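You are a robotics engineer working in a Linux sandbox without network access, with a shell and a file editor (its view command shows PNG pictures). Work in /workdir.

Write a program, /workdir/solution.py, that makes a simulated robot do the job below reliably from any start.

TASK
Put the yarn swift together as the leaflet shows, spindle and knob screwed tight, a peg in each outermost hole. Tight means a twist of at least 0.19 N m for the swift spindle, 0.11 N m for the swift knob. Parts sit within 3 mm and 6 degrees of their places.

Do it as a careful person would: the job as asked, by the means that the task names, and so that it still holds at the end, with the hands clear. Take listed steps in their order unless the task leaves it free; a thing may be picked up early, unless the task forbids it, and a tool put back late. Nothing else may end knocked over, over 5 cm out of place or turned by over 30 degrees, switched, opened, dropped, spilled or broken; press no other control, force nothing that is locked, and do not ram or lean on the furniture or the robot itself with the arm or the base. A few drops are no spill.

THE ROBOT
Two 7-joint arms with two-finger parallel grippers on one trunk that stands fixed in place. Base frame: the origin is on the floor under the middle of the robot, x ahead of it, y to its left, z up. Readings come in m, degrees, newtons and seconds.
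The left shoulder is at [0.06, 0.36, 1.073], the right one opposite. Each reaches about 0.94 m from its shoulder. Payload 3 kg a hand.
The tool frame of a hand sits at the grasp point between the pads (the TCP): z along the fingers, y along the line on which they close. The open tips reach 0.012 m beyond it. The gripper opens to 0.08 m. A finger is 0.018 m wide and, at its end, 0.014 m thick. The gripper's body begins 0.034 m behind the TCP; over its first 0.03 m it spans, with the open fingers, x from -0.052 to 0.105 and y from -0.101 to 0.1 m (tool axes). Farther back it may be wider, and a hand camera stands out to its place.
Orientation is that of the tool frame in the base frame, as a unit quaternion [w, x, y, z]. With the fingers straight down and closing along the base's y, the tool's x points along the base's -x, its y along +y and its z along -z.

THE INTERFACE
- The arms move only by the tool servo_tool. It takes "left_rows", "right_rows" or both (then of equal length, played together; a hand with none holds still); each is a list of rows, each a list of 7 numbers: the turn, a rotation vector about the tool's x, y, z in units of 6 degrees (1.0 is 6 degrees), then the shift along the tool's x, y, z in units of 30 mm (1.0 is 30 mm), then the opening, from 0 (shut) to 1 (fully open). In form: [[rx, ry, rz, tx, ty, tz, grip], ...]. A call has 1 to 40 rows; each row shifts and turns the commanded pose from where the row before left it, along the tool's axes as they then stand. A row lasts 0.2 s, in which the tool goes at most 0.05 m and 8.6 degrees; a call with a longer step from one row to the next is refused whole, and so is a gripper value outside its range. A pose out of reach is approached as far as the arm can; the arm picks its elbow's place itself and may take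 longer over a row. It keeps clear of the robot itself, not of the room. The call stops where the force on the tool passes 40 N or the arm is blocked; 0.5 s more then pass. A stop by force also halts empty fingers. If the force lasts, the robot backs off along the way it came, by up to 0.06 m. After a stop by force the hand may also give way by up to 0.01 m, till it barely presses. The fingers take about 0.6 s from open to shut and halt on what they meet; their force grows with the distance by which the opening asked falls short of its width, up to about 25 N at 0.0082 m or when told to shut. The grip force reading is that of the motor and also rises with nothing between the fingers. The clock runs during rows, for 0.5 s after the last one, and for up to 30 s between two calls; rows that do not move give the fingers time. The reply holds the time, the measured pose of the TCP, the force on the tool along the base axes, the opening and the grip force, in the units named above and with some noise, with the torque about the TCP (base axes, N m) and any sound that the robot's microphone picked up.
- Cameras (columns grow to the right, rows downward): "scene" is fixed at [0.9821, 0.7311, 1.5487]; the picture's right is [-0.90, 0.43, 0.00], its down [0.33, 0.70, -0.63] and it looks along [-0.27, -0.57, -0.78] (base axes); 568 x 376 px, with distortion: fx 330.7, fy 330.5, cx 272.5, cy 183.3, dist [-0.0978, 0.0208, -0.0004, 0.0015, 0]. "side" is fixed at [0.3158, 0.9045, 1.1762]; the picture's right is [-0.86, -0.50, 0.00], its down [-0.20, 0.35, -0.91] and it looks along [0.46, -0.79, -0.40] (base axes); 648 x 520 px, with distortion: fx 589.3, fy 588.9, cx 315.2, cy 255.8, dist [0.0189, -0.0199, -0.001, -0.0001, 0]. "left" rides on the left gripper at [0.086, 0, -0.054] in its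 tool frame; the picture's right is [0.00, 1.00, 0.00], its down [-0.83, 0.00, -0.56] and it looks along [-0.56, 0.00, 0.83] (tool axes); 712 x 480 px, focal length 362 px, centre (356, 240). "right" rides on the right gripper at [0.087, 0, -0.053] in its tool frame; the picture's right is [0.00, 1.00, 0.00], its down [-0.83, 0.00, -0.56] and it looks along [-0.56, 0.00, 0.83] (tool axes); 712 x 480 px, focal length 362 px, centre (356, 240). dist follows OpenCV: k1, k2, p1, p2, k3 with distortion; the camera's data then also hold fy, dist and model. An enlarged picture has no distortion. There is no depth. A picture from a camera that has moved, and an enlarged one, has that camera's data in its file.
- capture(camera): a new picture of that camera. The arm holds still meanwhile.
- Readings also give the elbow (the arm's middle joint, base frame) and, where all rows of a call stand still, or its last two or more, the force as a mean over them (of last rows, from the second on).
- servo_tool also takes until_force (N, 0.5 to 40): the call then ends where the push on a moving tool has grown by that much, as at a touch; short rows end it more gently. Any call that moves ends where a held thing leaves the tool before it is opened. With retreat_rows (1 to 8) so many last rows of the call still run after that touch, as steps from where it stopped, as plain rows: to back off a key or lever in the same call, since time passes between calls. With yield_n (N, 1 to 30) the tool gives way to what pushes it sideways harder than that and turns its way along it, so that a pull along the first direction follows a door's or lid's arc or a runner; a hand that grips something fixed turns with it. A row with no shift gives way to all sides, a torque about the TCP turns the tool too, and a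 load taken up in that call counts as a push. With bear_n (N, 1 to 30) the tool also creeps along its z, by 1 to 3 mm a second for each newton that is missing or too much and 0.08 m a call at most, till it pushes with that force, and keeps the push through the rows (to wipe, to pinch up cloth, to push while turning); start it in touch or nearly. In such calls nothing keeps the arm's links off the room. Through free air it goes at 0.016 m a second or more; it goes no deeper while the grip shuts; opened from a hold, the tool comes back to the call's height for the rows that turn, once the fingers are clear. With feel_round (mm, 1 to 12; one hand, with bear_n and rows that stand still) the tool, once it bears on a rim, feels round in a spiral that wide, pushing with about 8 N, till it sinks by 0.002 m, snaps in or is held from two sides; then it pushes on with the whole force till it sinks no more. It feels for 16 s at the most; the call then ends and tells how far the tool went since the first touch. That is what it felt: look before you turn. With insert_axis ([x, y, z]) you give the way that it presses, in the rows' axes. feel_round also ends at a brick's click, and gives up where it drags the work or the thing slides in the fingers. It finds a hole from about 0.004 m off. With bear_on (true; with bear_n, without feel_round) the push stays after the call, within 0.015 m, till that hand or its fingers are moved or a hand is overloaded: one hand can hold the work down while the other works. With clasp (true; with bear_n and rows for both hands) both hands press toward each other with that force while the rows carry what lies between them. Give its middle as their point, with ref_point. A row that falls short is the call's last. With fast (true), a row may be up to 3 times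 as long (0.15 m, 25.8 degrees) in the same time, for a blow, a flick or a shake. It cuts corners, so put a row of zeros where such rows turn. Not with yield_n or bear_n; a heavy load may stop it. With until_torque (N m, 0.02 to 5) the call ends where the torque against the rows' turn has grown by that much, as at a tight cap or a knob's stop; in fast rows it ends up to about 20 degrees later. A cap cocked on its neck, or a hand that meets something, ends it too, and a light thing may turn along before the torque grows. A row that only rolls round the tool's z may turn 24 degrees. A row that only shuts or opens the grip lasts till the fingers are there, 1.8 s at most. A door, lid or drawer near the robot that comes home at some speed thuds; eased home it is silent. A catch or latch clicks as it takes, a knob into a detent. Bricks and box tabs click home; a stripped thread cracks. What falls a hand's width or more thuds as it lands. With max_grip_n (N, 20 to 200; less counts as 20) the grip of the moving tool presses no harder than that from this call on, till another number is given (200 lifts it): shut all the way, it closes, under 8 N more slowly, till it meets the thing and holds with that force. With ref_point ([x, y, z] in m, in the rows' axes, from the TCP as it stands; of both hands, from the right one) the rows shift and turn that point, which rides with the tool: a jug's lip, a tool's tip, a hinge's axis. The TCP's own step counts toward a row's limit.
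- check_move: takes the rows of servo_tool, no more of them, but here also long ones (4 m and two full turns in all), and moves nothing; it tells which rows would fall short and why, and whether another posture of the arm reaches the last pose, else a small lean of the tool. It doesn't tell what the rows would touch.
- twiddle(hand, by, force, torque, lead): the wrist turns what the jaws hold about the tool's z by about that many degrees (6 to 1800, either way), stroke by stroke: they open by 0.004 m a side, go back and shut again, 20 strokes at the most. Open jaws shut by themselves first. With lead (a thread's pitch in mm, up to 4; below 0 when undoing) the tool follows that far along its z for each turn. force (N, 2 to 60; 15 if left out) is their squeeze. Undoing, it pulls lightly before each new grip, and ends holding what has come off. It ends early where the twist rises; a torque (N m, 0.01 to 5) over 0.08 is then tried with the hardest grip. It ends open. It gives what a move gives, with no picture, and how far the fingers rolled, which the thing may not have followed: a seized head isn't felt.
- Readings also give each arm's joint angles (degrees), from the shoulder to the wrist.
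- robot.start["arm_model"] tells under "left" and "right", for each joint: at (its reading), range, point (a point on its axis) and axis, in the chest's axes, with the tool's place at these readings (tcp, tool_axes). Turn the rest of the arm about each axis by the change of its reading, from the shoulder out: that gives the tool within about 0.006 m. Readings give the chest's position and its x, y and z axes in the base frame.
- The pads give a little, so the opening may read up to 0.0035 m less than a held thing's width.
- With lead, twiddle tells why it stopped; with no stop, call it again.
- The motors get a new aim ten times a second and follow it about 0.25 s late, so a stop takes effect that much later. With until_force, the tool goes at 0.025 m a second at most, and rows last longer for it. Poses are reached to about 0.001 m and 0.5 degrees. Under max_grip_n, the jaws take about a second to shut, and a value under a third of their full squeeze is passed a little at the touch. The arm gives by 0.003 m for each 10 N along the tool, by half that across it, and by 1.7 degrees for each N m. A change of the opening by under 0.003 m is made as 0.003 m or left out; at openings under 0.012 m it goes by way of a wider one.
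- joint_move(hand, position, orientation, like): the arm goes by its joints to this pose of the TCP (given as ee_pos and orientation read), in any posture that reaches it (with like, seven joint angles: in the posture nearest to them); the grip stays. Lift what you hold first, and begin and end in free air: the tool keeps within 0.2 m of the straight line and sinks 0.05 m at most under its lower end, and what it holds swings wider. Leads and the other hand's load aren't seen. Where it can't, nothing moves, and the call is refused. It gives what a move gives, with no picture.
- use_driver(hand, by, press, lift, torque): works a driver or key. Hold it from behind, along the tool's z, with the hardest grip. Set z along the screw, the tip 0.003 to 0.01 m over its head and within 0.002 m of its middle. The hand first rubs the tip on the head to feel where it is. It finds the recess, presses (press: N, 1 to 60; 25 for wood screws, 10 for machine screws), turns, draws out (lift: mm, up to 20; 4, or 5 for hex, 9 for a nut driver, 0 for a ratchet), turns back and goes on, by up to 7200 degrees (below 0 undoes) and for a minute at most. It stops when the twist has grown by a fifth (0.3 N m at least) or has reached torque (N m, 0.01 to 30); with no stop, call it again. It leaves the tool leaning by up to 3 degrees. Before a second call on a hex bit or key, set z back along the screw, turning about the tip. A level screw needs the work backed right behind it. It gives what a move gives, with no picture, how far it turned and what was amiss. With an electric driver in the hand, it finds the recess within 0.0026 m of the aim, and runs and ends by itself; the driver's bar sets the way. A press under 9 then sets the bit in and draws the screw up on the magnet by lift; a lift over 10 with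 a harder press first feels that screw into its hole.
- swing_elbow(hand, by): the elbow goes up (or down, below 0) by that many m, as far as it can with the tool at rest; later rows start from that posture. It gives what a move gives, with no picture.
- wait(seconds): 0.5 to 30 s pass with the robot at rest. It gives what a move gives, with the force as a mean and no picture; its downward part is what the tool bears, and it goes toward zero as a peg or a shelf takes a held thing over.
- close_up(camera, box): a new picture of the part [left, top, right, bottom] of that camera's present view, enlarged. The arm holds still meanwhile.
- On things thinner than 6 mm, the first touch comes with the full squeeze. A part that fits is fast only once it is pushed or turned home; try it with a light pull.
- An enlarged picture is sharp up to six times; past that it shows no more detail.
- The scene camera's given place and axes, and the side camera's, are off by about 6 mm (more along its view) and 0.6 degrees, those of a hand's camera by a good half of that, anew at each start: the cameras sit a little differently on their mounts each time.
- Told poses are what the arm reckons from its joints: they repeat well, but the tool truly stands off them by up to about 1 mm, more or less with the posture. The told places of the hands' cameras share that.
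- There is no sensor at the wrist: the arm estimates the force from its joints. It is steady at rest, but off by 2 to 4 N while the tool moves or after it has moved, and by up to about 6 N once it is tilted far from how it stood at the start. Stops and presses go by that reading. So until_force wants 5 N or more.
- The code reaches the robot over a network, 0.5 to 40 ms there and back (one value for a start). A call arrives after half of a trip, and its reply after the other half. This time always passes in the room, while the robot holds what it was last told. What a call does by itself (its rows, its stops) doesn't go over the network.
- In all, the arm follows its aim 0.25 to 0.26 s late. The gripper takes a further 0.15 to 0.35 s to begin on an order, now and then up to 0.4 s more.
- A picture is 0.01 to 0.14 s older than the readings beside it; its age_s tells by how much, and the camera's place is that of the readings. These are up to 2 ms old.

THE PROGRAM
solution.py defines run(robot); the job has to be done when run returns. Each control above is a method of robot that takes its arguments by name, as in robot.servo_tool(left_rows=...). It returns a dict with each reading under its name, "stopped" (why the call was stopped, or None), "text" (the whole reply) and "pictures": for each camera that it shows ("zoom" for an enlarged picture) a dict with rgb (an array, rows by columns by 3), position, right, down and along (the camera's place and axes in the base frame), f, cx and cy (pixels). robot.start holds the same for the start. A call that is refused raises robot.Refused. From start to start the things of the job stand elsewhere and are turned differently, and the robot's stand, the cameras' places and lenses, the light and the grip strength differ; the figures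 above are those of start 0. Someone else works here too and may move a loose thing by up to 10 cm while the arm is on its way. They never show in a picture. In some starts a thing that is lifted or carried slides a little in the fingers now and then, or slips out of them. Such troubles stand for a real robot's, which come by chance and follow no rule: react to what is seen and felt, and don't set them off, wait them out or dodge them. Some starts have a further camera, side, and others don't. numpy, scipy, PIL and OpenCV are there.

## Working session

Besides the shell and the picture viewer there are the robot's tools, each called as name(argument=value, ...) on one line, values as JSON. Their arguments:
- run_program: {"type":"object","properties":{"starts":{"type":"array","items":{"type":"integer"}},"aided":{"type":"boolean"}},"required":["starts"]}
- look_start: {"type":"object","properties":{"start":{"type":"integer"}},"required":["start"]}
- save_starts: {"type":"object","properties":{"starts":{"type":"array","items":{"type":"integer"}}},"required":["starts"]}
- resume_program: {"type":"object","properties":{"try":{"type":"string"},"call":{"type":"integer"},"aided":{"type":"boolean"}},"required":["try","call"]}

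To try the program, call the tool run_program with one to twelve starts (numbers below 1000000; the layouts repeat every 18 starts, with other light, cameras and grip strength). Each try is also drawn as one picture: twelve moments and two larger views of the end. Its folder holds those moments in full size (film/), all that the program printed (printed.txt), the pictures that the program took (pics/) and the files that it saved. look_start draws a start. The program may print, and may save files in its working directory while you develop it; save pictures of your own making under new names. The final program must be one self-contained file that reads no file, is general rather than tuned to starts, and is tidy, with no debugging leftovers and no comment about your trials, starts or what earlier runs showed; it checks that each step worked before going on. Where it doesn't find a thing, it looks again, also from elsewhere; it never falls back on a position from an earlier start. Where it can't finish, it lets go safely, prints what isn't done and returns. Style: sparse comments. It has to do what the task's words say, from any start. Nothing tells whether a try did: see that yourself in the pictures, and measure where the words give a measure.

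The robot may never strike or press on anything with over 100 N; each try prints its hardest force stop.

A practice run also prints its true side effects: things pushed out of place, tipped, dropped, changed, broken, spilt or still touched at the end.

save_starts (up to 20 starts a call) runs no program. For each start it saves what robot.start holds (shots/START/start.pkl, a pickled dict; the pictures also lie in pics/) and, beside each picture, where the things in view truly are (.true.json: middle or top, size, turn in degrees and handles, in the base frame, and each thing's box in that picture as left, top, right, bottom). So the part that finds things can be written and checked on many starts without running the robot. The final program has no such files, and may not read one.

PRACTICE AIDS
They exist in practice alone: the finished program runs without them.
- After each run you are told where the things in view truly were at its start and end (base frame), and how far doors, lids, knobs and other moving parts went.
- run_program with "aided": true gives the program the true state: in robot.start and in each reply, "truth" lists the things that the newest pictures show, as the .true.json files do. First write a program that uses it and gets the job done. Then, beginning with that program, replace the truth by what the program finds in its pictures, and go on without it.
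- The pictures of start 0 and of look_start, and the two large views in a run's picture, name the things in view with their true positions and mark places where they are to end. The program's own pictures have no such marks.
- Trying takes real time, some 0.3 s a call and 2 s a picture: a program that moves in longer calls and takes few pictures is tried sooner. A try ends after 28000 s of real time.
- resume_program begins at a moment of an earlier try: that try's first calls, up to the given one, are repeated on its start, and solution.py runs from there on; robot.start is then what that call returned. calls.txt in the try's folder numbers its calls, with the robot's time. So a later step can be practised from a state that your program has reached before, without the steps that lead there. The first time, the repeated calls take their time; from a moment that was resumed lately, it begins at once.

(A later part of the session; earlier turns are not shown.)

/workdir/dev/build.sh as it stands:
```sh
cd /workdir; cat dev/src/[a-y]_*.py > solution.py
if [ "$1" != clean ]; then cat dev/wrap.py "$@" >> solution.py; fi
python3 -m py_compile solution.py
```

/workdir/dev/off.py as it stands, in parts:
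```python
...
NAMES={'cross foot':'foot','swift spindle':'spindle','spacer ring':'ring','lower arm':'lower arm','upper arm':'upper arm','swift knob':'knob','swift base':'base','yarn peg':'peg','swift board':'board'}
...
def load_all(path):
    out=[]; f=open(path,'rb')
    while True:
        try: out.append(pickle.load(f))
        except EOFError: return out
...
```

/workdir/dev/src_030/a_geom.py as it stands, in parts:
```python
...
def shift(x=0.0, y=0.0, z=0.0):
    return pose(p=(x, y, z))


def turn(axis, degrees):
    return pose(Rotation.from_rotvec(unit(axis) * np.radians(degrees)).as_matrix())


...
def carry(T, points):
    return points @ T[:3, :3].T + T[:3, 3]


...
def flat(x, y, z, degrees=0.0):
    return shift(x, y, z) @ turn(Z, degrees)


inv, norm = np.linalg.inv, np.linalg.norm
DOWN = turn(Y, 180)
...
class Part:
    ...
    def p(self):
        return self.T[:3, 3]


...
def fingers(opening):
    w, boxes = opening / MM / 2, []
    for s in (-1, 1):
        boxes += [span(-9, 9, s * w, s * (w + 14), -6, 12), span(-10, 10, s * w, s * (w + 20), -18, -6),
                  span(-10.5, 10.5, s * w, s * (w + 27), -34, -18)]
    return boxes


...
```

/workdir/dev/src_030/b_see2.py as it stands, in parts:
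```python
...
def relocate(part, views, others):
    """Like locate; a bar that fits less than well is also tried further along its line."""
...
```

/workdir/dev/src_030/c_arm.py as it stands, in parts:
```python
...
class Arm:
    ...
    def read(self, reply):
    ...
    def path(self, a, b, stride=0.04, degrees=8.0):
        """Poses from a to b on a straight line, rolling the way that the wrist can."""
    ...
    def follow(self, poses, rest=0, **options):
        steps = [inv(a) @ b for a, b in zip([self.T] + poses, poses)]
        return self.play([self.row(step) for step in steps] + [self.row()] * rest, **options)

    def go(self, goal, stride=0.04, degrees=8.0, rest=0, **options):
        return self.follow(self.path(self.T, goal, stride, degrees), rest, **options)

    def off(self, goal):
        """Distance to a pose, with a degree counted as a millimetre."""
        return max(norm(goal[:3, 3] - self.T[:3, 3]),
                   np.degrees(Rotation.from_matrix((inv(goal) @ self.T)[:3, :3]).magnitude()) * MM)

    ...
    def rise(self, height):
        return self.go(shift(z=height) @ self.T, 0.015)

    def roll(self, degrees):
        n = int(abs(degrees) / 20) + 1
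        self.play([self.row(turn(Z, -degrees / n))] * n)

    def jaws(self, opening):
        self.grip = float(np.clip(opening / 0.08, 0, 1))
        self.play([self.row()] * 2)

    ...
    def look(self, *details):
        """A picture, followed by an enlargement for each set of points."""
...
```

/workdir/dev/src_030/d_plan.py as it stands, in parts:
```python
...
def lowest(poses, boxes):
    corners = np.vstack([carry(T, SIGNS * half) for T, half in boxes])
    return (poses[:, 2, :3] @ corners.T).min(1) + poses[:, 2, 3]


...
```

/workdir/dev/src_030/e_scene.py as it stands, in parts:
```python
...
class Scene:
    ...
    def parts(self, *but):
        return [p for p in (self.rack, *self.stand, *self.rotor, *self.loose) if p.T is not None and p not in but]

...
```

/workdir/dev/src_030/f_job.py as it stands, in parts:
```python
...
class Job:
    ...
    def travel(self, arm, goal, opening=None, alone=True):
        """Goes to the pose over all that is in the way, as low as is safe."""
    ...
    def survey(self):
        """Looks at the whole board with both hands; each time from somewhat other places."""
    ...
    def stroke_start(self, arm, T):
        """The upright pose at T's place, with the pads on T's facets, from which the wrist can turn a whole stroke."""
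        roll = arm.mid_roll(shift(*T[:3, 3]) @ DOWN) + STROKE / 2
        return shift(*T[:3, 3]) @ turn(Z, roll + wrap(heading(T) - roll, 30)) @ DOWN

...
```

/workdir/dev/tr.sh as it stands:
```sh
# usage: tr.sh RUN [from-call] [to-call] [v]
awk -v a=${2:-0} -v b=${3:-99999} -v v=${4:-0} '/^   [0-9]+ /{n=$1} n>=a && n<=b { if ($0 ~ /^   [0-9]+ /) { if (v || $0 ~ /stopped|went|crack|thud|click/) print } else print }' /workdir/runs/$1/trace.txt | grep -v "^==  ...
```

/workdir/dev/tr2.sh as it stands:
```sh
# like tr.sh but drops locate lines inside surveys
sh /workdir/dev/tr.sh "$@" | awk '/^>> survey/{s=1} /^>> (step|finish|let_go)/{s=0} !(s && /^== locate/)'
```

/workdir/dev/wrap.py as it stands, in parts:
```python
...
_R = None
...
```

```bash
cd /workdir; grep -E '^(   [0-9]+ servo|>>)' runs/029_start23/trace.txt | sed -E 's/ F\[[^]]*\] M\[[^]]*\] w[0-9.\/]+//; s/\|.*//' | cut -c1-110 | awk '/^>>/{print; c=0; next} {c++; if (c<=2 || c%9==0) print}' | head -150
```

```text
>> let_go [0 t0] 
>> survey [0 t0] 
   1 servo_t R10 p[470.6,-440.3,1028.7] q[1,-20,-12,146,-5,54,-7] t2.6  
   2 servo_t L6 p[589.3,330.8,1060.1] q[5,-2,-1,123,0,59,3] t4.3  
   11 servo_t R13 p[588.7,-29.0,1059.2] q[21,14,12,102,-3,64,34] t18.1  
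>> step [18 t25.0] 
>> fetch [18 t25.0]  ring[641.1 152.2 739.6] h-0.0 l0.0 err[ 0.1 -0.8  0.6]  True
   19 servo_t R14 p[469.5,-439.6,1029.1] q[-14,-20,3,146,2,54,-12] t40.7  
   20 servo_t L13 p[640.1,151.4,801.6] q[12,35,8,112,-8,34,25] t44.3  
>> lay_down [27 t51.9]  left<ring[642.  152.6 763.9] h-0.2 l0.4 err[ 1.  -0.4 -1.1]> 
   28 servo_t L6 p[654.3,66.2,786.2] q[19,43,7,99,-8,38,31] t53.7  
   29 servo_t L1 p[654.4,66.5,786.2] q[19,43,7,99,-8,38,31] t54.4  
>> step [34 t60.3] 
>> fetch [34 t60.3]  foot[754.8 -78.7 740.1] h-0.2 l0.0 err[-0.2 -1.7  0.1] 
   35 servo_t L14 p[469.1,438.7,1030.5] q[-6,-20,-4,146,-2,54,-9] t63.9  
   36 servo_t R30 p[681.9,-78.9,799.8] q[27,42,-7,105,-77,8,-83] t70.8  
   44 servo_t R2 p[684.1,-78.7,771.5] q[29,46,-10,102,-80,6,-78] t78.5  
>> mate [44 t78.5]  right<foot[755.3 -78.2 764.5] h-179.6 l0.3 err[ 0.3 -0.2 -0.5]> 
   45 servo_t R11 p[685.3,117.5,795.5] q[34,56,5,79,-59,28,-94] t81.2  
   46 servo_t R1 p[685.0,117.1,794.8] q[34,56,5,79,-59,28,-94] t82.0  
   55 servo_t R1 p[685.2,165.3,746.5] q[37,69,6,63,-56,32,-97] t92.0  
>> step [61 t95.4] 
>> fetch [61 t95.4]  spindle[585.4 -84.8 740.8] h-165.2 l101.2 err[ 0.4 -2.8  0.8] 
   62 servo_t R9 p[570.4,-88.0,799.6] q[-5,36,31,119,-34,32,-143] t98.8  
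   63 servo_t R1 p[570.4,-87.8,799.6] q[-5,36,31,119,-34,32,-143] t99.5  
>> hand_over [69 t105.9]  right c3.2 grip[  2.    0.  -15.3] t102 roll192 seat=True
   70 servo_t R40 p[632.7,63.6,856.7] q[20,40,14,100,54,31,60] t114.5  
   71 servo_t R3 p[635.6,71.5,861.0] q[21,40,14,98,57,32,72] t115.6  
   80 servo_t L2 p[635.8,96.7,872.4] q[8,33,6,112,79,57,-138] t128.8  
>> mate [83 t136.1]  left<spindle[635.6  85.1 867.1] h-76.5 l60.2 err[-0.4 -0.9  0.1]> 
   84 servo_t L29 p[756.2,164.0,827.4] q[43,56,-37,81,37,56,57] t142.4  
   85 servo_t L1 p[756.3,164.2,827.5] q[43,56,-37,81,37,56,57] t143.1  
   96 servo_t L1 p[754.8,164.5,789.6] q[42,59,-35,80,38,53,57] t152.3  
>> screw [98 t152.3]  left<spindle[755.4 165.7 777.8] h66.6 l0.4 err[ 0.4 -0.3 -0.2]> spindle[755.4 165.7 777.
   99 servo_t L3 p[754.9,164.4,789.6] q[42,59,-35,80,38,53,57] t154.1  
   100 servo_t L34 p[756.7,165.3,788.5] q[8,53,10,81,-10,47,-175] t161.4 until_torque=0.25 
   109 servo_t L2 p[756.1,164.7,789.9] q[44,61,-38,79,41,54,77] t171.8  
   120 servo_t L2 p[756.4,164.3,790.0] q[43,60,-36,80,39,53,62] t189.8  
   131 servo_t L2 p[756.4,164.8,788.4] q[43,60,-37,79,40,54,77] t210.8  
   142 servo_t L2 p[756.1,164.0,787.1] q[42,60,-35,79,38,53,64] t233.2  
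   153 servo_t L2 p[756.1,165.0,786.2] q[44,61,-38,79,42,54,77] t251.5  
   164 servo_t L2 p[756.2,164.8,786.1] q[42,60,-36,79,39,53,62] t270.8  
   175 servo_t L34 p[756.6,165.1,785.4] q[11,53,6,81,-7,46,-154] t297.5 until_torque=0.25 
   186 servo_t L2 p[756.6,164.9,782.8] q[39,58,-30,80,34,51,35] t311.1  
>> tighten [192 t315.5]  spindle[755.9 164.6 772.8] h-94.4 l0.2 err[-0.1 -0.4 -0.2]
   193 servo_t L13 p[754.8,166.7,825.0] q[32,46,-23,95,81,43,70] t318.7  
   194 servo_t L1 p[754.9,166.6,824.5] q[32,47,-23,95,81,43,70] t319.4  
   203 servo_t L2 p[757.7,166.7,768.9] q[22,65,-23,67,62,74,50] t332.1  
   216 servo_t L3 p[758.3,167.4,770.4] q[32,54,-22,92,91,38,67] t346.0  
>> step [222 t353.8] 
>> fetch [222 t353.8]  ring[655.2  66.6 739. ] h-0.1 l0.0 err[ 0.2 -0.4  0. ] 
   223 servo_t L12 p[654.8,66.9,800.5] q[58,49,-36,98,38,46,49] t357.7  
   224 servo_t L1 p[654.8,67.3,800.4] q[58,49,-36,98,38,46,49] t358.4  
>> mate [230 t365.2]  left<ring[654.6  66.  764.2] h44.8 l0.5 err[-0.4  0.  -0.8]> 
   231 servo_t L9 p[757.3,168.1,853.3] q[44,54,-39,81,37,58,42] t367.5  
   232 servo_t L1 p[757.2,168.0,853.3] q[44,54,-39,81,37,58,42] t368.3  
   243 servo_t L2 p[757.2,167.3,829.8] q[43,56,-37,80,37,57,42] t376.0  
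>> step [252 t388.1] 
>> fetch [252 t388.1]  lower arm[755.9 416.5 738.6] h-0.1 l0.0 err[ 0.9 -1.5  0.6] 
   253 servo_t L10 p[792.5,416.5,798.1] q[17,58,-30,76,32,54,-20] t391.5  
   254 servo_t L1 p[792.4,416.3,798.3] q[17,58,-30,76,32,54,-20] t392.3  
>> mate [260 t398.7]  left<lower arm[755.6 417.6 763.7] h-0.2 l0.1 err[ 0.6 -0.4  0.7]> 
   261 servo_t L12 p[716.3,213.2,850.9] q[50,48,-45,96,41,53,68] t401.6  
   262 servo_t L1 p[716.4,213.7,850.7] q[50,48,-45,96,41,53,68] t402.3  
   273 servo_t L1 p[764.8,203.5,799.7] q[42,60,-39,80,42,55,70] t414.1  
>> step [280 t418.3] 
>> fetch [280 t418.3]  upper arm[756.  491.5 738.2] h-0.1 l0.0 err[ 1.  -1.5  0.2] 
   281 servo_t L12 p[805.4,492.0,799.6] q[10,63,-30,67,32,58,-24] t422.0  
   282 servo_t L1 p[804.3,491.8,799.7] q[10,63,-31,68,32,58,-24] t422.7  
>> mate [288 t429.2]  left<upper arm[755.4 492.1 763.5] h0.2 l0.2 err[-0.6 -0.9  0.5]> 
   289 servo_t L16 p[816.0,206.2,843.5] q[28,61,-27,63,27,62,-12] t433.0  
   290 servo_t L1 p[816.1,206.7,843.6] q[28,61,-27,63,27,62,-12] t433.7  
   301 servo_t L6 p[806.9,157.7,801.0] q[30,65,-25,60,27,59,-8] t445.5 until_force=5 
>> step [309 t450.7] 
>> fetch [309 t450.7]  knob[ 578.3 -177.2  740. ] h-9.0 l0.0 err[-0.7 -1.2  0. ] 
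   310 servo_t L13 p[577.3,-176.8,798.8] q[64,59,-25,73,26,54,33] t455.1  
   311 servo_t L1 p[577.3,-176.5,798.4] q[64,59,-25,73,26,54,33] t455.8  
>> mate [317 t462.2]  left<knob[ 578.7 -177.   765.5] h-0.2 l0.3 err[-0.3 -0.  -0.5]> 
   318 servo_t L19 p[757.3,169.1,853.7] q[46,55,-42,81,40,59,74] t466.5  
   319 servo_t L1 p[757.1,168.8,853.8] q[46,55,-42,81,40,59,74] t467.3  
   330 servo_t L1 p[758.3,167.8,824.8] q[45,58,-40,80,41,57,74] t476.3  
>> screw [332 t476.3]  left<knob[758.3 167.9 821.2] h70.7 l0.2 err[ 0.3 -0.1  0.2]> knob[758.3 167.9 821.2] h7
   333 servo_t L3 p[758.3,167.6,824.8] q[45,58,-40,80,41,57,74] t478.7  
   334 servo_t L34 p[758.3,167.6,823.9] q[12,49,4,82,-4,50,-159] t486.8 until_torque=0.25 
   343 servo_t L3 p[757.5,166.8,825.1] q[42,56,-36,80,36,56,53] t497.7  
   354 servo_t L34 p[759.3,167.3,822.8] q[12,49,4,82,-4,49,-166] t524.7 until_torque=0.25 
   365 servo_t L3 p[757.6,166.5,823.7] q[42,56,-36,80,37,56,53] t537.3  
   376 servo_t L2 p[757.8,166.3,823.0] q[44,58,-40,80,40,57,67] t556.6  
   387 servo_t L34 p[759.0,166.9,821.5] q[10,49,8,82,-8,49,-180] t585.9 until_torque=0.25 
   398 servo_t L2 p[757.9,166.7,819.8] q[12,49,5,82,-4,49,-167] t605.1  
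   409 servo_t L14 p[758.0,167.1,820.4] q[44,58,-39,80,40,56,66] t626.2  
   420 servo_t L1 p[757.8,166.4,819.2] q[43,57,-38,80,38,56,65] t640.3  
   431 servo_t L1 p[757.8,165.5,817.7] q[42,57,-36,80,37,56,49] t652.2  
>> step [435 t655.8] 
>> fetch [435 t655.8]  peg[ 694.7 -163.3  774.1] h-0.1 l0.2 err[-0.3 -0.3  0.1] 
   436 servo_t L13 p[469.5,439.1,1029.1] q[43,-32,-51,145,-28,59,12] t659.3  
   437 servo_t R12 p[694.8,-164.0,849.1] q[14,36,3,100,-2,43,18] t663.4  
>> mate [444 t670.4]  right<peg[ 695.4 -163.6  797.3] h-0.0 l0.4 err[ 0.4 -0.6 -0.7]> 
   445 servo_t R10 p[680.0,26.7,894.4] q[30,43,3,81,-3,56,42] t673.0  
   446 servo_t R1 p[679.9,26.7,894.4] q[30,43,3,81,-3,56,42] t673.7  
   457 servo_t R2 p[680.4,26.4,869.3] q[30,46,3,80,-3,54,43] t682.5  
>> step [466 t690.4] 
>> fetch [466 t690.4]  peg[ 754.9 -163.5  774. ] h-0.1 l0.2 err[-0.1 -0.5 -0. ] 
   467 servo_t R10 p[754.4,-163.0,848.3] q[20,42,-4,94,-6,34,37] t694.4  
   468 servo_t R1 p[754.4,-163.1,848.3] q[20,42,-4,94,-6,34,37] t695.2  
>> mate [474 t701.8]  right<peg[ 754.2 -161.9  798.6] h-15.3 l0.1 err[-0.8  0.1 -0.4]> 
   475 servo_t R27 p[617.0,243.1,893.9] q[41,58,11,59,-13,52,12] t707.8  
   476 servo_t R1 p[617.1,243.0,893.3] q[41,58,11,59,-13,52,12] t708.5  
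   487 servo_t R1 p[616.6,241.4,855.5] q[41,60,11,60,-14,48,12] t718.8  
>> step [494 t723.4] 
>> shove [494 t723.4]  
   495 servo_t R20 p[470.3,-439.7,1032.3] q[-2,-20,-9,146,-4,54,-8] t731.2  
   496 servo_t R1 p[470.4,-439.6,1029.3] q[-2,-20,-9,146,-4,54,-8] t732.0  
   504 servo_t L2 p[810.6,137.9,800.1] q[32,70,-30,53,32,64,-23] t743.2  
>> fetch [509 t753.5]  peg[ 815.1 -163.8  773.9] h-0.1 l0.4 err[ 0.1 -0.8 -0.1] 
   510 servo_t L13 p[470.6,440.2,1029.4] q[51,-37,-58,144,-35,63,16] t757.9  
   511 servo_t R14 p[813.4,-162.0,849.9] q[16,51,-1,77,-4,40,17] t761.3  
>> mate [518 t768.3]  right<peg[ 815.5 -163.1  797.3] h-0.1 l0.3 err[ 0.5 -1.1 -1.7]> 
   519 servo_t R23 p[620.8,249.9,892.2] q[43,61,9,53,-12,55,14] t773.4  
   520 servo_t R1 p[621.0,249.8,892.3] q[43,61,9,53,-12,55,14] t774.1  
   531 servo_t R1 p[619.6,248.5,854.0] q[43,64,9,53,-12,52,14] t784.7  
>> step [538 t789.4] 
>> shove [538 t789.4]  
   539 servo_t R20 p[470.0,-440.2,1030.0] q[1,-20,-12,146,-5,54,-7] t798.2  
   540 servo_t L15 p[810.3,137.5,853.5] q[27,62,-20,55,19,66,-20] t802.6  
   548 servo_t L2 p[789.9,218.6,800.7] q[33,60,-32,73,35,55,54] t816.8  
>> fetch [551 t818.9]  peg[ 875.  -164.1  773.9] h-0.1 l0.1 err[ 0.  -1.1 -0.1] 
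   552 servo_t L13 p[469.3,439.4,1029.4] q[37,-28,-46,145,-24,58,8] t823.3  
   553 servo_t R15 p[876.1,-163.8,849.3] q[18,60,-6,66,-3,30,19] t826.9  
>> mate [560 t834.2]  right<peg[ 875.8 -163.6  797.6] h0.4 l0.5 err[ 0.8 -0.6 -1.4]> 
   561 servo_t R24 p[627.3,257.5,896.2] q[46,55,2,68,-12,33,21] t839.5  
   562 servo_t R1 p[625.5,258.1,892.6] q[47,55,2,68,-12,33,21] t840.2  
   573 servo_t R2 p[622.9,255.4,868.0] q[47,56,1,70,-13,29,22] t848.9  
>> finish [583 t858.0] 
>> shove [583 t858.0]  4.712
   584 servo_t R21 p[471.6,-440.8,1026.5] q[6,-20,-17,146,-7,54,-6] t864.1  
   585 servo_t R1 p[470.3,-439.8,1029.3] q[6,-20,-17,146,-7,54,-6] t864.8  
   593 servo_t L3 p[784.4,219.5,800.6] q[35,60,-34,75,37,55,55] t876.9  
>> survey [597 t880.2] 
   598 servo_t L11 p[550.4,369.9,1060.4] q[48,-13,-47,130,-11,60,8] t884.2  
   599 servo_t L2 p[550.6,369.6,1060.5] q[48,-13,-47,130,-11,60,8] t885.2  
   608 servo_t R2 p[550.9,10.3,1057.3] q[27,12,11,105,-3,63,39] t899.9  
>> let_go [614 t905.8] 
>> park [614 t905.8] 
   615 servo_t L3 p[469.8,440.5,1028.9] q[33,-26,-43,145,-21,57,5] t910.6  
   616 servo_t R14 p[471.6,-440.7,1029.7] q[-10,-19,-1,146,0,53,-11] t913.9  
```

```bash
cd /workdir; ls runs/030_start41 runs/030_start41/pics | head -40; cat runs/030_start41/printed.txt | head -30; W=200 sh dev/tr2.sh 030_start41 0 80 | head -70
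```

```text
runs/030_start41:
calls.txt
film
film.png
pics
printed.txt
replies.pkl
snaps.pkl
solution.py
trace.txt

runs/030_start41/pics:
000_left.json
000_left.png
000_right.json
000_right.png
000_scene.json
000_scene.png
000_side.json
000_side.png
006_left.json
006_left.png
011_left.json
011_left.png
017_right.json
017_right.png
022_right.json
022_right.png
027_left.json
027_left.png
042_left.json
042_left.png
047_left.json
047_left.png
054_right.json
054_right.png
059_right.json
059_right.png
063_right.json
063_right.png
DROP ring 2
Trying again: the ring slipped out of the fingers.
Trying again: the foot is not where it was.
Trying again: there is no way to take the foot.
Trying again: neither hand can get to the work.
Trying again: neither hand can get to the work.
Trying again: neither hand can get to the work.
Trying again: neither hand can get to the work.
Trying again: neither hand can get to the work.
Not done: foot, spindle, ring, lower arm, upper arm, knob, peg, peg, peg, peg
calls 176 pics 36 sim 302.9 real 492 cpu 42
>> let_go [0 t0] 
>> survey [0 t0] 
>> step [18 t24.9] 
>> fetch [18 t24.9] ring[641. 153.4 740.7] h-0.0 l0.0 err[-0. 0.4 1.7] True
== route ring[641. 153.4 740.7] h-0.0 l0.0 err[-0. 0.4 1.7] True -> left c10.5 grip[-0. 0. 7.] t0 roll-0 seat=False
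== locate ring[641.6 152.6 739.2] h-0.0 l0.0 err[0.6 -0.4 0.2] 0.97
== route ring[641.6 152.6 739.2] h-0.0 l0.0 err[0.6 -0.4 0.2] True -> left c9.5 grip[-0. 0. 7.] t0 roll0 seat=False
>> lay_down [27 t51.5] left<ring[641.4 152.4 763.8] h-0.1 l0.3 err[0.4 0.4 0.8]> 
## drop ring at row 2
!! lay_down: the ring slipped out of the fingers
!! step: the ring slipped out of the fingers
>> let_go [28 t55.8] 
>> survey [30 t58.5] 
>> step [47 t83.2] 
>> fetch [47 t83.2] foot[755.2 -77.5 740.5] h-0.1 l0.0 err[0.2 -0.5 0.5] 
== route foot[755.2 -77.5 740.5] h-0.1 l0.0 err[0.2 -0.5 0.5] False -> right c9.9 grip[70. 0. 5.5] t34 roll180 seat=True
== locate foot[751.2 -81.1 740.5] h2.0 l0.0 err[-66.8 12.9 0.5] 0.12
!! fetch: the foot is not where it was
!! step: the foot is not where it was
>> let_go [50 t90.6] 
>> survey [52 t93.3] 
>> step [70 t122.5] 
>> fetch [70 t122.5] foot[818. -94.7 740.3] h-0.7 l0.0 err[0. -0.7 0.3] 
== route foot[818. -94.7 740.3] h-0.7 l0.0 err[0. -0.7 0.3] False -> left cinf grip[-37.1 0. 7.2] t-34 roll-1 seat=True
>> make_room [70 t122.5] foot[818. -94.7 740.3] h-0.7 l0.0 err[0. -0.7 0.3]
>> shove [70 t122.5] 0 
== refit base[754.4 168.2 740.4] h90.0 l0.0 err[-0.6 0.2 0.4] spin0.0 5 3 -> 0.9271
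```

View /workdir/runs/030_start41/film.png

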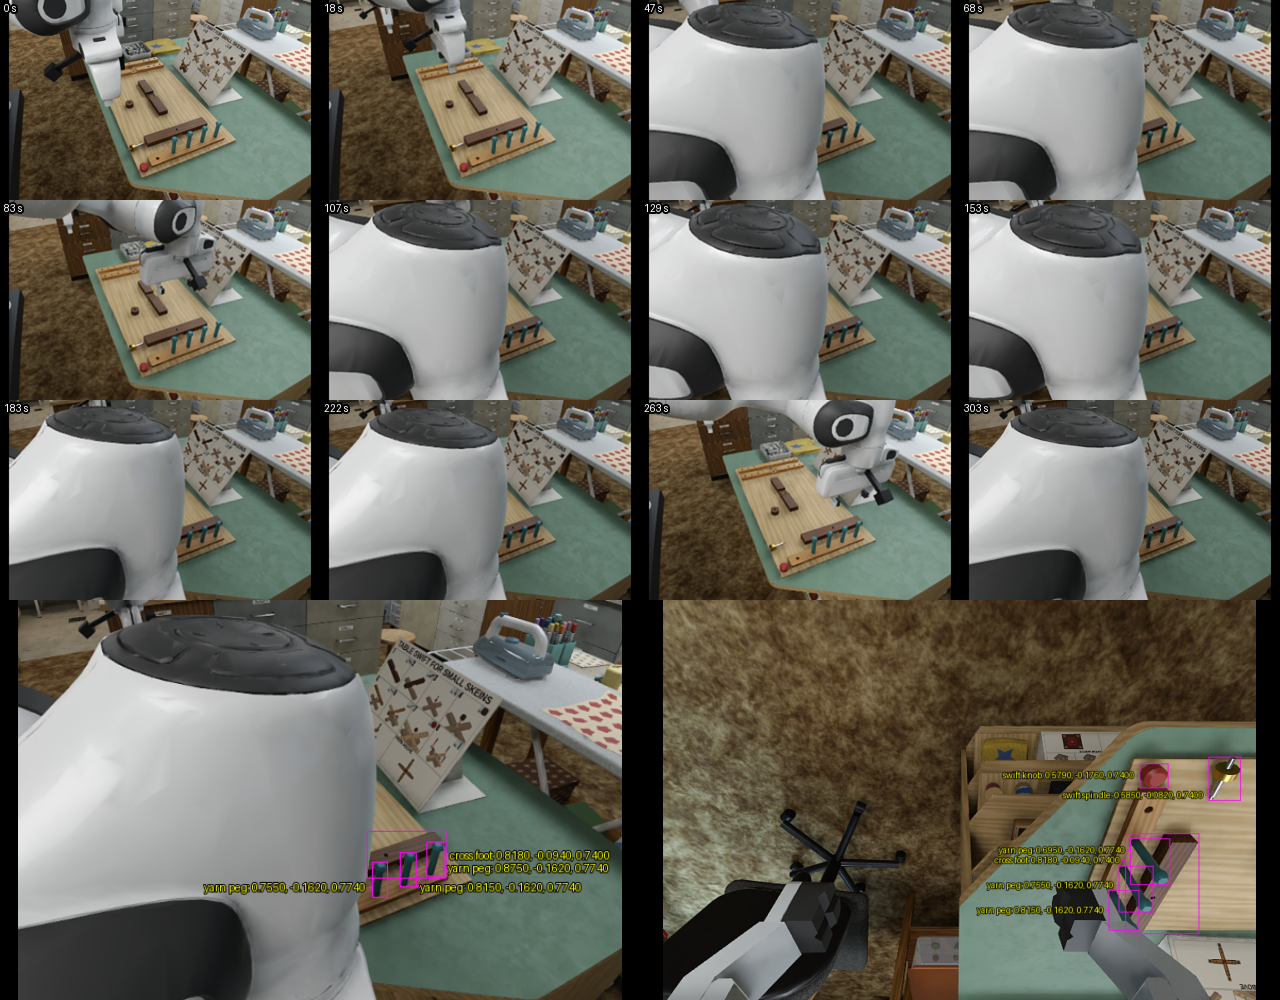

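```bash
cd /workdir; cat > dev/t44.py <<'EOF'
exec(open('/workdir/dev/off.py').read())
for run in sorted(os.listdir('/workdir/runs')):
    f=f'/workdir/runs/{run}/replies.pkl'
    if not os.path.exists(f): continue
    try: R=load_all(f)
    except Exception as e: print(run,'bad'); continue
    last={}; hist=[]
    for n,rec in enumerate(R):
        r=rec if n==0 else rec[2]
        if 'left_ee_pos' in r: hist.append((n,np.array(r['left_ee_pos']),np.array(r['right_ee_pos']),r.get('t')))
        for t in r.get('truth') or []:
            k=t['name']
            if k=='yarn peg' or k not in NAMES: continue
            c=np.array(t['centre'])
            if k in last:
                c0,y0,n0=last[k]
                if norm(c-c0)>0.015 and abs(c[2]-c0[2])<0.003:
                    near=min([norm(p-c0)+max(0,p[2]-c0[2]-0.025)*9 for h in hist if h[0]>=n0 for p in h[1:3]]+[9])
                    if near>0.15: print(run,n0,n,hist[-1][3],k,c0,(c-c0)[:2],'d %.3f'%norm(c-c0),'yaw',y0,t.get('yaw'))
            last[k]=(c,t.get('yaw'),n)
EOF
OMP_NUM_THREADS=1 python3 dev/t44.py 2>&1 | tail -40; cat dev/t34.py; cat dev/t10.py
```

```text
025_start11 44 45 78.8 swift knob [0.667 0.002 0.74 ] [-0.055 -0.06 ] d 0.081 yaw 136.0 137.0
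025_start16 391 392 612.9 cross foot [0.749 0.169 0.74 ] [ 0.016 -0.007] d 0.017 yaw -8.0 -10.0
025_start16 391 392 612.9 swift base [0.75  0.169 0.74 ] [ 0.015 -0.007] d 0.017 yaw -98.0 -100.0
028_start21 35 36 69.2 cross foot [ 0.755 -0.077  0.74 ] [-0.019 -0.005] d 0.020 yaw 0.0 0.0
028_start21 36 37 70.0 cross foot [ 0.736 -0.082  0.74 ] [-0.047 -0.013] d 0.049 yaw 0.0 0.0
030_start41 47 48 89.9 cross foot [ 0.755 -0.077  0.74 ] [ 0.016 -0.005] d 0.017 yaw 0.0 0.0
030_start41 48 49 90.6 cross foot [ 0.771 -0.082  0.74 ] [ 0.047 -0.012] d 0.049 yaw 0.0 -1.0
030_start44 417 418 635.7 cross foot [0.758 0.169 0.74 ] [0.019 0.037] d 0.042 yaw -11.0 -9.0
030_start44 417 418 635.7 swift base [0.758 0.169 0.74 ] [0.019 0.037] d 0.042 yaw -101.0 -100.0
030_start44 825 826 1267.3 cross foot [0.787 0.2   0.74 ] [-0.004  0.088] d 0.088 yaw -16.0 -16.0
030_start44 825 826 1267.3 swift base [0.787 0.2   0.74 ] [-0.004  0.088] d 0.088 yaw -107.0 -107.0
030_start44 903 904 1389.5 cross foot [0.783 0.288 0.74 ] [-0.028 -0.116] d 0.119 yaw -16.0 -17.0
030_start44 903 904 1389.5 swift base [0.783 0.288 0.74 ] [-0.028 -0.116] d 0.119 yaw -107.0 -107.0
030_start46 798 799 1248.5 cross foot [0.769 0.165 0.74 ] [-0.035  0.088] d 0.095 yaw -5.0 -6.0
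030_start46 798 799 1248.5 swift base [0.77  0.165 0.74 ] [-0.035  0.088] d 0.095 yaw -95.0 -96.0
030_start46 878 879 1362.7 cross foot [0.734 0.253 0.74 ] [ 0.022 -0.081] d 0.084 yaw -6.0 -1.0
030_start46 878 879 1362.7 swift base [0.735 0.253 0.74 ] [ 0.022 -0.081] d 0.084 yaw -96.0 -91.0
import sys; args=sys.argv[1:]; sys.argv=sys.argv[:1]
exec(open('/workdir/dev/t10.py').read())
# parts lying at random: can they be routed?
kind=args[0]; rng=np.random.default_rng(int(args[1])); N=int(args[2])
for k in range(N):
    s=int(rng.integers(18)); r=R0(); r.start=pickle.load(open(f'shots/{s}/start.pkl','rb')); J=Job(r); sc=true_scene(s,J)
    while sc.loose[0].kind!=kind: p=sc.loose[0]; p.T=sc.seats(p.kind)[0]; sc.add(p)
    while kind=='peg' and len(sc.loose)>1: p=sc.loose[rng.integers(len(sc.loose))]; H=sc.seats('peg'); p.T=H[rng.integers(len(H))]; sc.add(p)
    part=sc.loose[0]; a=part.p.copy(); S=stances(kind,0)
    while True:
        R=S[rng.integers(len(S))] if rng.random()<0.7 else S[0]
        if 5<lean(R)<45: continue
        R=turn(Z,rng.uniform(0,360))@R; xy=a[:2]+rng.random()*(sc.base.p[:2]-a[:2])+rng.normal(0,0.05,2)
        part.T=shift(*xy,rest_height(kind,R))@R; oh=overhang(sc.board,carry(part.T,part.shape.corners))
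        if oh.min()>0: part.T=shift(z=-0.009)@part.T
        elif overhang(sc.board,part.p)>0: continue
        if xy[0]>0.55 and gaps(part.T[None],part.shape.bulk,sc.obstacles(part))[0]>0: break
    def tr(d,sl=STILL):
        global o; o+=f' SHOVE({d},{sl.round(2)})'; sc.displace(d,sl)
    def go(arm):
        def f(goal,*a,**k):
            global o; way=unit((goal-START[0])[:3,3]); o+=f' RAKE {arm.side[0]} dir{np.degrees(np.arctan2(way[1],way[0])):.0f} tilt{180-lean(goal):.0f} z{(lowest(goal[None],fingers(0))[0]-TOP)*1000:.0f}'
            part.T=shift(*0.035*way)@part.T
        return f
    START=[0]; J.travel=lambda *a,**k:None; J.descend=lambda arm,T:START.__setitem__(0,T)
    for arm in J.arms: arm.go=go(arm); arm.rise=lambda h:None
    J.shove=tr; o=f'{s} {part.p.round(3)} lean{lean(part.T):.0f} az{np.degrees(np.arctan2(part.T[1,2],part.T[0,2])):.0f} gap{gaps(part.T[None],part.shape.bulk,sc.obstacles(part),0.1)[0]*1000:.0f}:'; t0=time.time()
    try:
        for n in range(7):
            if kind=='peg': J.offer_hole(part)
            m=J.route(part,sc.seats(kind))
            if np.isinf(m.cost): o+=f' reach {sc.reach(part,sc.obstacles(part)):.1f}'; J.make_room(part); continue
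            o+=' | '+desc(m,part)
            if m.seat: break
            part.T=m.place@inv(m.grip.T)
    except Trouble as e: o+=' !'+str(e)
    print(o,'%.0fs'%(time.time()-t0),flush=True)
exec(open('/workdir/dev/off.py').read())
import time
class R0: pass
def true_scene(s,J):
    sc=J.scene; tp=true_parts(s); sc.home=[p for p in tp if p.kind=='base'][0].p[:2]
    for p in tp:
        t=getattr(p,'true',None)
        if p.kind in('board','rack','base'): getattr(sc,p.kind).T=p.T
        else:
            q=[q for q in sc.loose if q.kind==p.kind and q.T is None][0]; q.T=p.T
            if p.kind in('spindle','ring') and t['tilt']>5: q.T=POSES[s][p.kind]
    return sc
if not os.path.exists('/tmp/poses.pkl'):
    __name__='x'; exec(open('/workdir/dev/t6.py').read()); POSES={}
    for s in range(18):
        _,V=views_of(str(s)); tp=true_parts(s); board,rack=[p for p in tp if p.kind in('board','rack')]; POSES[s]={}
        for v in V:
            anchor(v,[board,rack],[]); P=carry(board.T,np.random.uniform(-1,1,(900,3))*[0.19,0.36,0]); P=P[v.open_to(P,[])]
            if len(P): v.arm.white=np.median(v.sample(v.rgb,v.project(P)[0][None])[0],0); v.tint('red')
        for p in tp:
            if p.kind in('spindle','ring') and p.true['tilt']>5:
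                sc,T=find_small(p.kind,V,[q for q in tp if q.kind in BARS+('rack','peg')],board); T[:3,3]=p.p; POSES[s][p.kind]=T; print(s,p.kind,sc,lean(T),p.true['tilt'])
    pickle.dump(POSES,open('/tmp/poses.pkl','wb'))
POSES=pickle.load(open('/tmp/poses.pkl','rb'))
def desc(m,part): return f"{m.arm.side[0].upper()} c{m.cost:.1f} x{m.grip.T[0,3]*1000:.0f} t{m.grip.tilt} r{m.arm.angles(m.pick)[0]:.0f}"+(f">{m.arm.angles(m.place)[0]:.0f}" if m.seat else f" ASIDE{m.place[:2,3].round(2)}")
for s in map(int,sys.argv[1:]):
    r=R0(); r.start=pickle.load(open(f'shots/{s}/start.pkl','rb')); J=Job(r); sc=true_scene(s,J); o=f'{s}: '; t0=time.time()
    for n in range(20):
        if not sc.loose: break
        kind=sc.loose[0].kind; part=min([p for p in sc.loose if p.kind==kind],key=lambda p:p.p[0])
        def tr(d,sl=STILL):
            global o; o+=f' SPIN{d}'; sc.displace(d,sl)
        J.shove=tr
        if kind=='peg': J.offer_hole(part)
        seats=sc.seats(kind)
        other=J.hindrance(part); m=J.route(other,sc.seats(other.kind),True) if other else J.route(part,seats); p=other or part
        if np.isinf(m.cost): o+=f' | {p.kind} IMPOSSIBLE'; 
        else: o+=f' | {p.kind[:3]} {desc(m,p)}'+(f'{m.place[:2,3].round(2)}' if kind=='peg' else '')
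        if np.isinf(m.cost) and other: other.T=None
        elif np.isinf(m.cost) or m.seat:
            part.T=m.place@inv(m.grip.T) if kind=='peg' else seats[0]; sc.add(part)
        else: p.T=m.place@inv(m.grip.T)
    print(o,'%.0fs'%(time.time()-t0),flush=True)
```

```bash
cd /workdir; cat > dev/exp5.py <<'EOF'
def _true(name):
    t=[t for t in _R.truth if t['name']==name]
    return (t[0]['centre'],t[0].get('yaw'),t[0].get('tilt')) if t else None
def _run(robot):
    job=Job(robot); job.survey(); sc=job.scene; L,R=job.arms
    foot=[p for p in sc.loose if p.kind=='foot'][0]
    for x,tilt,press,d in ((-0.045,0,0.001,(0,0.04)),(-0.045,22,0.002,(-0.02,-0.02)),(-0.09,0,0.0,(0.02,0.02))):
        T=flat(*carry(foot.T,np.array([x*np.sign(foot.T[0,0]),0,0.011])),90)@turn(Y,tilt)@DOWN
        T[2,3]+=T[2,3]-lowest(T[None],fingers(0))[0]
        job.travel(R,shift(z=0.04)@T,0); R.jaws(0); R.look(); print('before',_true('cross foot'))
        R.go(shift(z=0.008)@T,0.01); st=R.go(shift(z=-0.005)@T,0.002,until_force=6); print(st,(R.T-T)[2,3])
        a=shift(z=-press)@R.T
        R.follow([a,a]); st=R.go(shift(*d)@a,0.004); R.rise(0.04); v=R.look(); print('after',st,_true('cross foot'))
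        relocate(foot,v,sc.parts()); foot.T=flat(*_true('cross foot')[0],_true('cross foot')[1])
    T=job.stroke_start(L,flat(0.755,0.17,0.86)); job.travel(L,T,0.03)
    for _ in range(2):
        L.roll(-255); L.roll(255)
    L.look()
    for by in (0.2,0.2):
        r=L.read(robot.swing_elbow(hand='left',by=by)); print(r['text'][:900], L.off(T))
    for like in ([0,10,0,110,0,55,0],[160,-12,-150,110,0,55,0],[0,10,0,110,0,55,0]):
        try:
            r=L.read(robot.joint_move(hand='left',position=[0.63,0.56,1.03],orientation=[0,0,1,0],like=like)); print(r['t'],r['left_joint angles'],r['left_ee_pos'],r['stopped'])
        except robot.Refused as e: print('refused',e)
EOF
sh dev/build.sh dev/exp5.py; tail -8 dev/wrap.py
```

```text
_run = run
def run(robot):
    global _R
    _R = Logged(robot); t0 = _time.time()
    try: _run(_R)
    except Exception:
        _log(_tb.format_exc()); print(_tb.format_exc()[-900:])
    print(f'calls {_R.n} pics {_R.npic} sim {_R.t} real {_time.time() - t0:.0f} cpu {_time.process_time():.0f}')
```

run_program(starts=[5], aided=true)

```text
start 5: the program ran to its end; ended at 106 s after 64 calls; force stops 1, the hardest at 40 N; side effects: none; picture: runs/031_start5/film.png
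truly, at the start (base frame, m): cross foot middle [0.755, -0.077, 0.74], turned 0.0 degrees; spacer ring middle [0.641, 0.153, 0.739], turned -96.0 degrees; lower arm middle [0.755, 0.418, 0.738], turned 0.0 degrees; upper arm middle [0.755, 0.493, 0.738], turned 0.0 degrees; yarn peg middle [0.695, -0.162, 0.774], turned -90.0 degrees; yarn peg middle [0.755, -0.162, 0.774], turned -90.0 degrees; yarn peg middle [0.815, -0.162, 0.774], turned -90.0 degrees; yarn peg middle [0.875, -0.162, 0.774], turned -90.0 degrees; swift spindle middle [0.586, -0.084, 0.74], turned 16.0 degrees; swift knob middle [0.579, -0.176, 0.74], turned 66.0 degrees; swift base middle [0.755, 0.168, 0.74], turned -90.0 degrees; swift board middle [0.755, 0.168, 0.73], turned -90.0 degrees
truly, at the end (base frame, m): cross foot middle [0.754, -0.078, 0.74], turned 0.0 degrees; spacer ring middle [0.641, 0.153, 0.739], turned -96.0 degrees; lower arm middle [0.755, 0.418, 0.738], turned 0.0 degrees; upper arm middle [0.755, 0.493, 0.738], turned 0.0 degrees; yarn peg middle [0.701, -0.158, 0.774], turned -80.0 degrees; yarn peg middle [0.755, -0.162, 0.774], turned -90.0 degrees; yarn peg middle [0.815, -0.162, 0.774], turned -90.0 degrees; yarn peg middle [0.875, -0.162, 0.774], turned -90.0 degrees; swift spindle middle [0.585, -0.082, 0.74], turned 50.0 degrees; swift knob middle [0.579, -0.176, 0.74], turned 66.0 degrees; napkin middle [0.854, 0.655, 0.739], its own corners [[0.776, 0.746, 0.725], [0.782, 0.582, 0.725], [0.928, 0.57, 0.736], [0.922, 0.715, 0.725]], 35% lying open; white bin middle [0.852, 0.655, 0.74], turned -90.0 degrees
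 ([0.756, -0.075, 0.74], -1.0, 0)
stopped in row 7 (right hand): the force on the tool changed by as much as was asked; the commanded pose now lies on the row's line, as far along as the tool got 2.3344044688400345e-06
after None ([0.754, -0.078, 0.74], 0.0, 0)
before ([0.754, -0.078, 0.74], 0.0, 0)
stopped in row 7 (right hand): the force on the tool changed by as much as was asked; the commanded pose now lies on the row's line, as far along as the tool got -2.8310687127941492e-14
after None ([0.754, -0.078, 0.74], 0.0, 0)
t: 92.2
left_ee_pos: [0.7546, 0.1693, 0.8597]
left_orientation: [-0.001, -0.5, 0.866, -0.001]
left_wrist_force: [0.1, 0.0, 0.0]
left_moment: [-0.05, 0.14, -0.1]
left_grip_width: 0.0302
left_finger_force: 0.1
left_joint angles: [12.9, 44.5, 3.1, 83.9, -2.6, 51.6, 76.6]
left_elbow: [0.3323, 0.2931, 1.241]
left hand out of reach, approached as far as the arm can: row 1
right_ee_pos: [0.4715, -0.4407, 1.0302]
right_orientation: [-0.002, -0.003, 1.0, -0.001]
right_wrist_force: [2.0, -0.3, 0.4]
right_moment: [-0.05, 0.15, 0.09]
right_grip_width: 0.0
right_finger_force: 0.1
right_joint angles: [-12.5, -19.2, 1.4, 145.6, 0.5, 53.8, -11.7]
right_elbow: [0.0349, -0.352, 1.3989]
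chest position: [-0.0001, -0.0002, 1.0731]
chest axes: [[1.0, 0.0, 0.0], [0.0, 1.0, 0.0], [0.0, 0.0, 1.0]]
stops so far: 1, the hardest at 40 N 0.0008602325267042356
t: 93.0
left_ee_pos: [0.7546, 0.1693, 0.8597]
left_orientation: [-0.001, -0.5, 0.866, -0.001]
left_wrist_force: [0.1, 0.0, 0.0]
left_moment: [-0.06, 0.14, -0.09]
left_grip_width: 0.0302
left_finger_force: 0.2
left_joint angles: [12.9, 44.5, 3.1, 83.9, -2.6, 51.6, 76.6]
left_elbow: [0.3323, 0.2931, 1.241]
left hand out of reach, approached as far as the arm can: row 1
right_ee_pos: [0.4715, -0.4407, 1.0302]
right_orientation: [-0.002, -0.003, 1.0, -0.001]
right_wrist_force: [2.0, -0.2, 0.4]
right_moment: [-0.06, 0.15, 0.08]
right_grip_width: 0.0
right_finger_force: 0.1
right_joint angles: [-12.5, -19.2, 1.4, 145.6, 0.5, 53.8, -11.7]
right_elbow: [0.0349, -0.352, 1.3989]
chest position: [-0.0001, -0.0002, 1.0731]
chest axes: [[1.0, 0.0, 0.0], [0.0, 1.0, 0.0], [0.0, 0.0, 1.0]]
stops so far: 1, the hardest at 40 N 0.0008602325267042356
96.2 [-20.3, 11.8, 1.0, 109.3, -0.1, 59.1, -19.2] [0.6299, 0.5604, 1.0303] None
101.3 [135.7, -13.1, -153.3, 109.5, -6.9, 58.9, -14.5] [0.6302, 0.56, 1.0296] None
106.4 [-19.3, 11.7, 0.0, 109.5, -0.3, 58.8, -19.1] [0.63, 0.56, 1.0302] None
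calls 64 pics 11 sim 106.4 real 161 cpu 12
```

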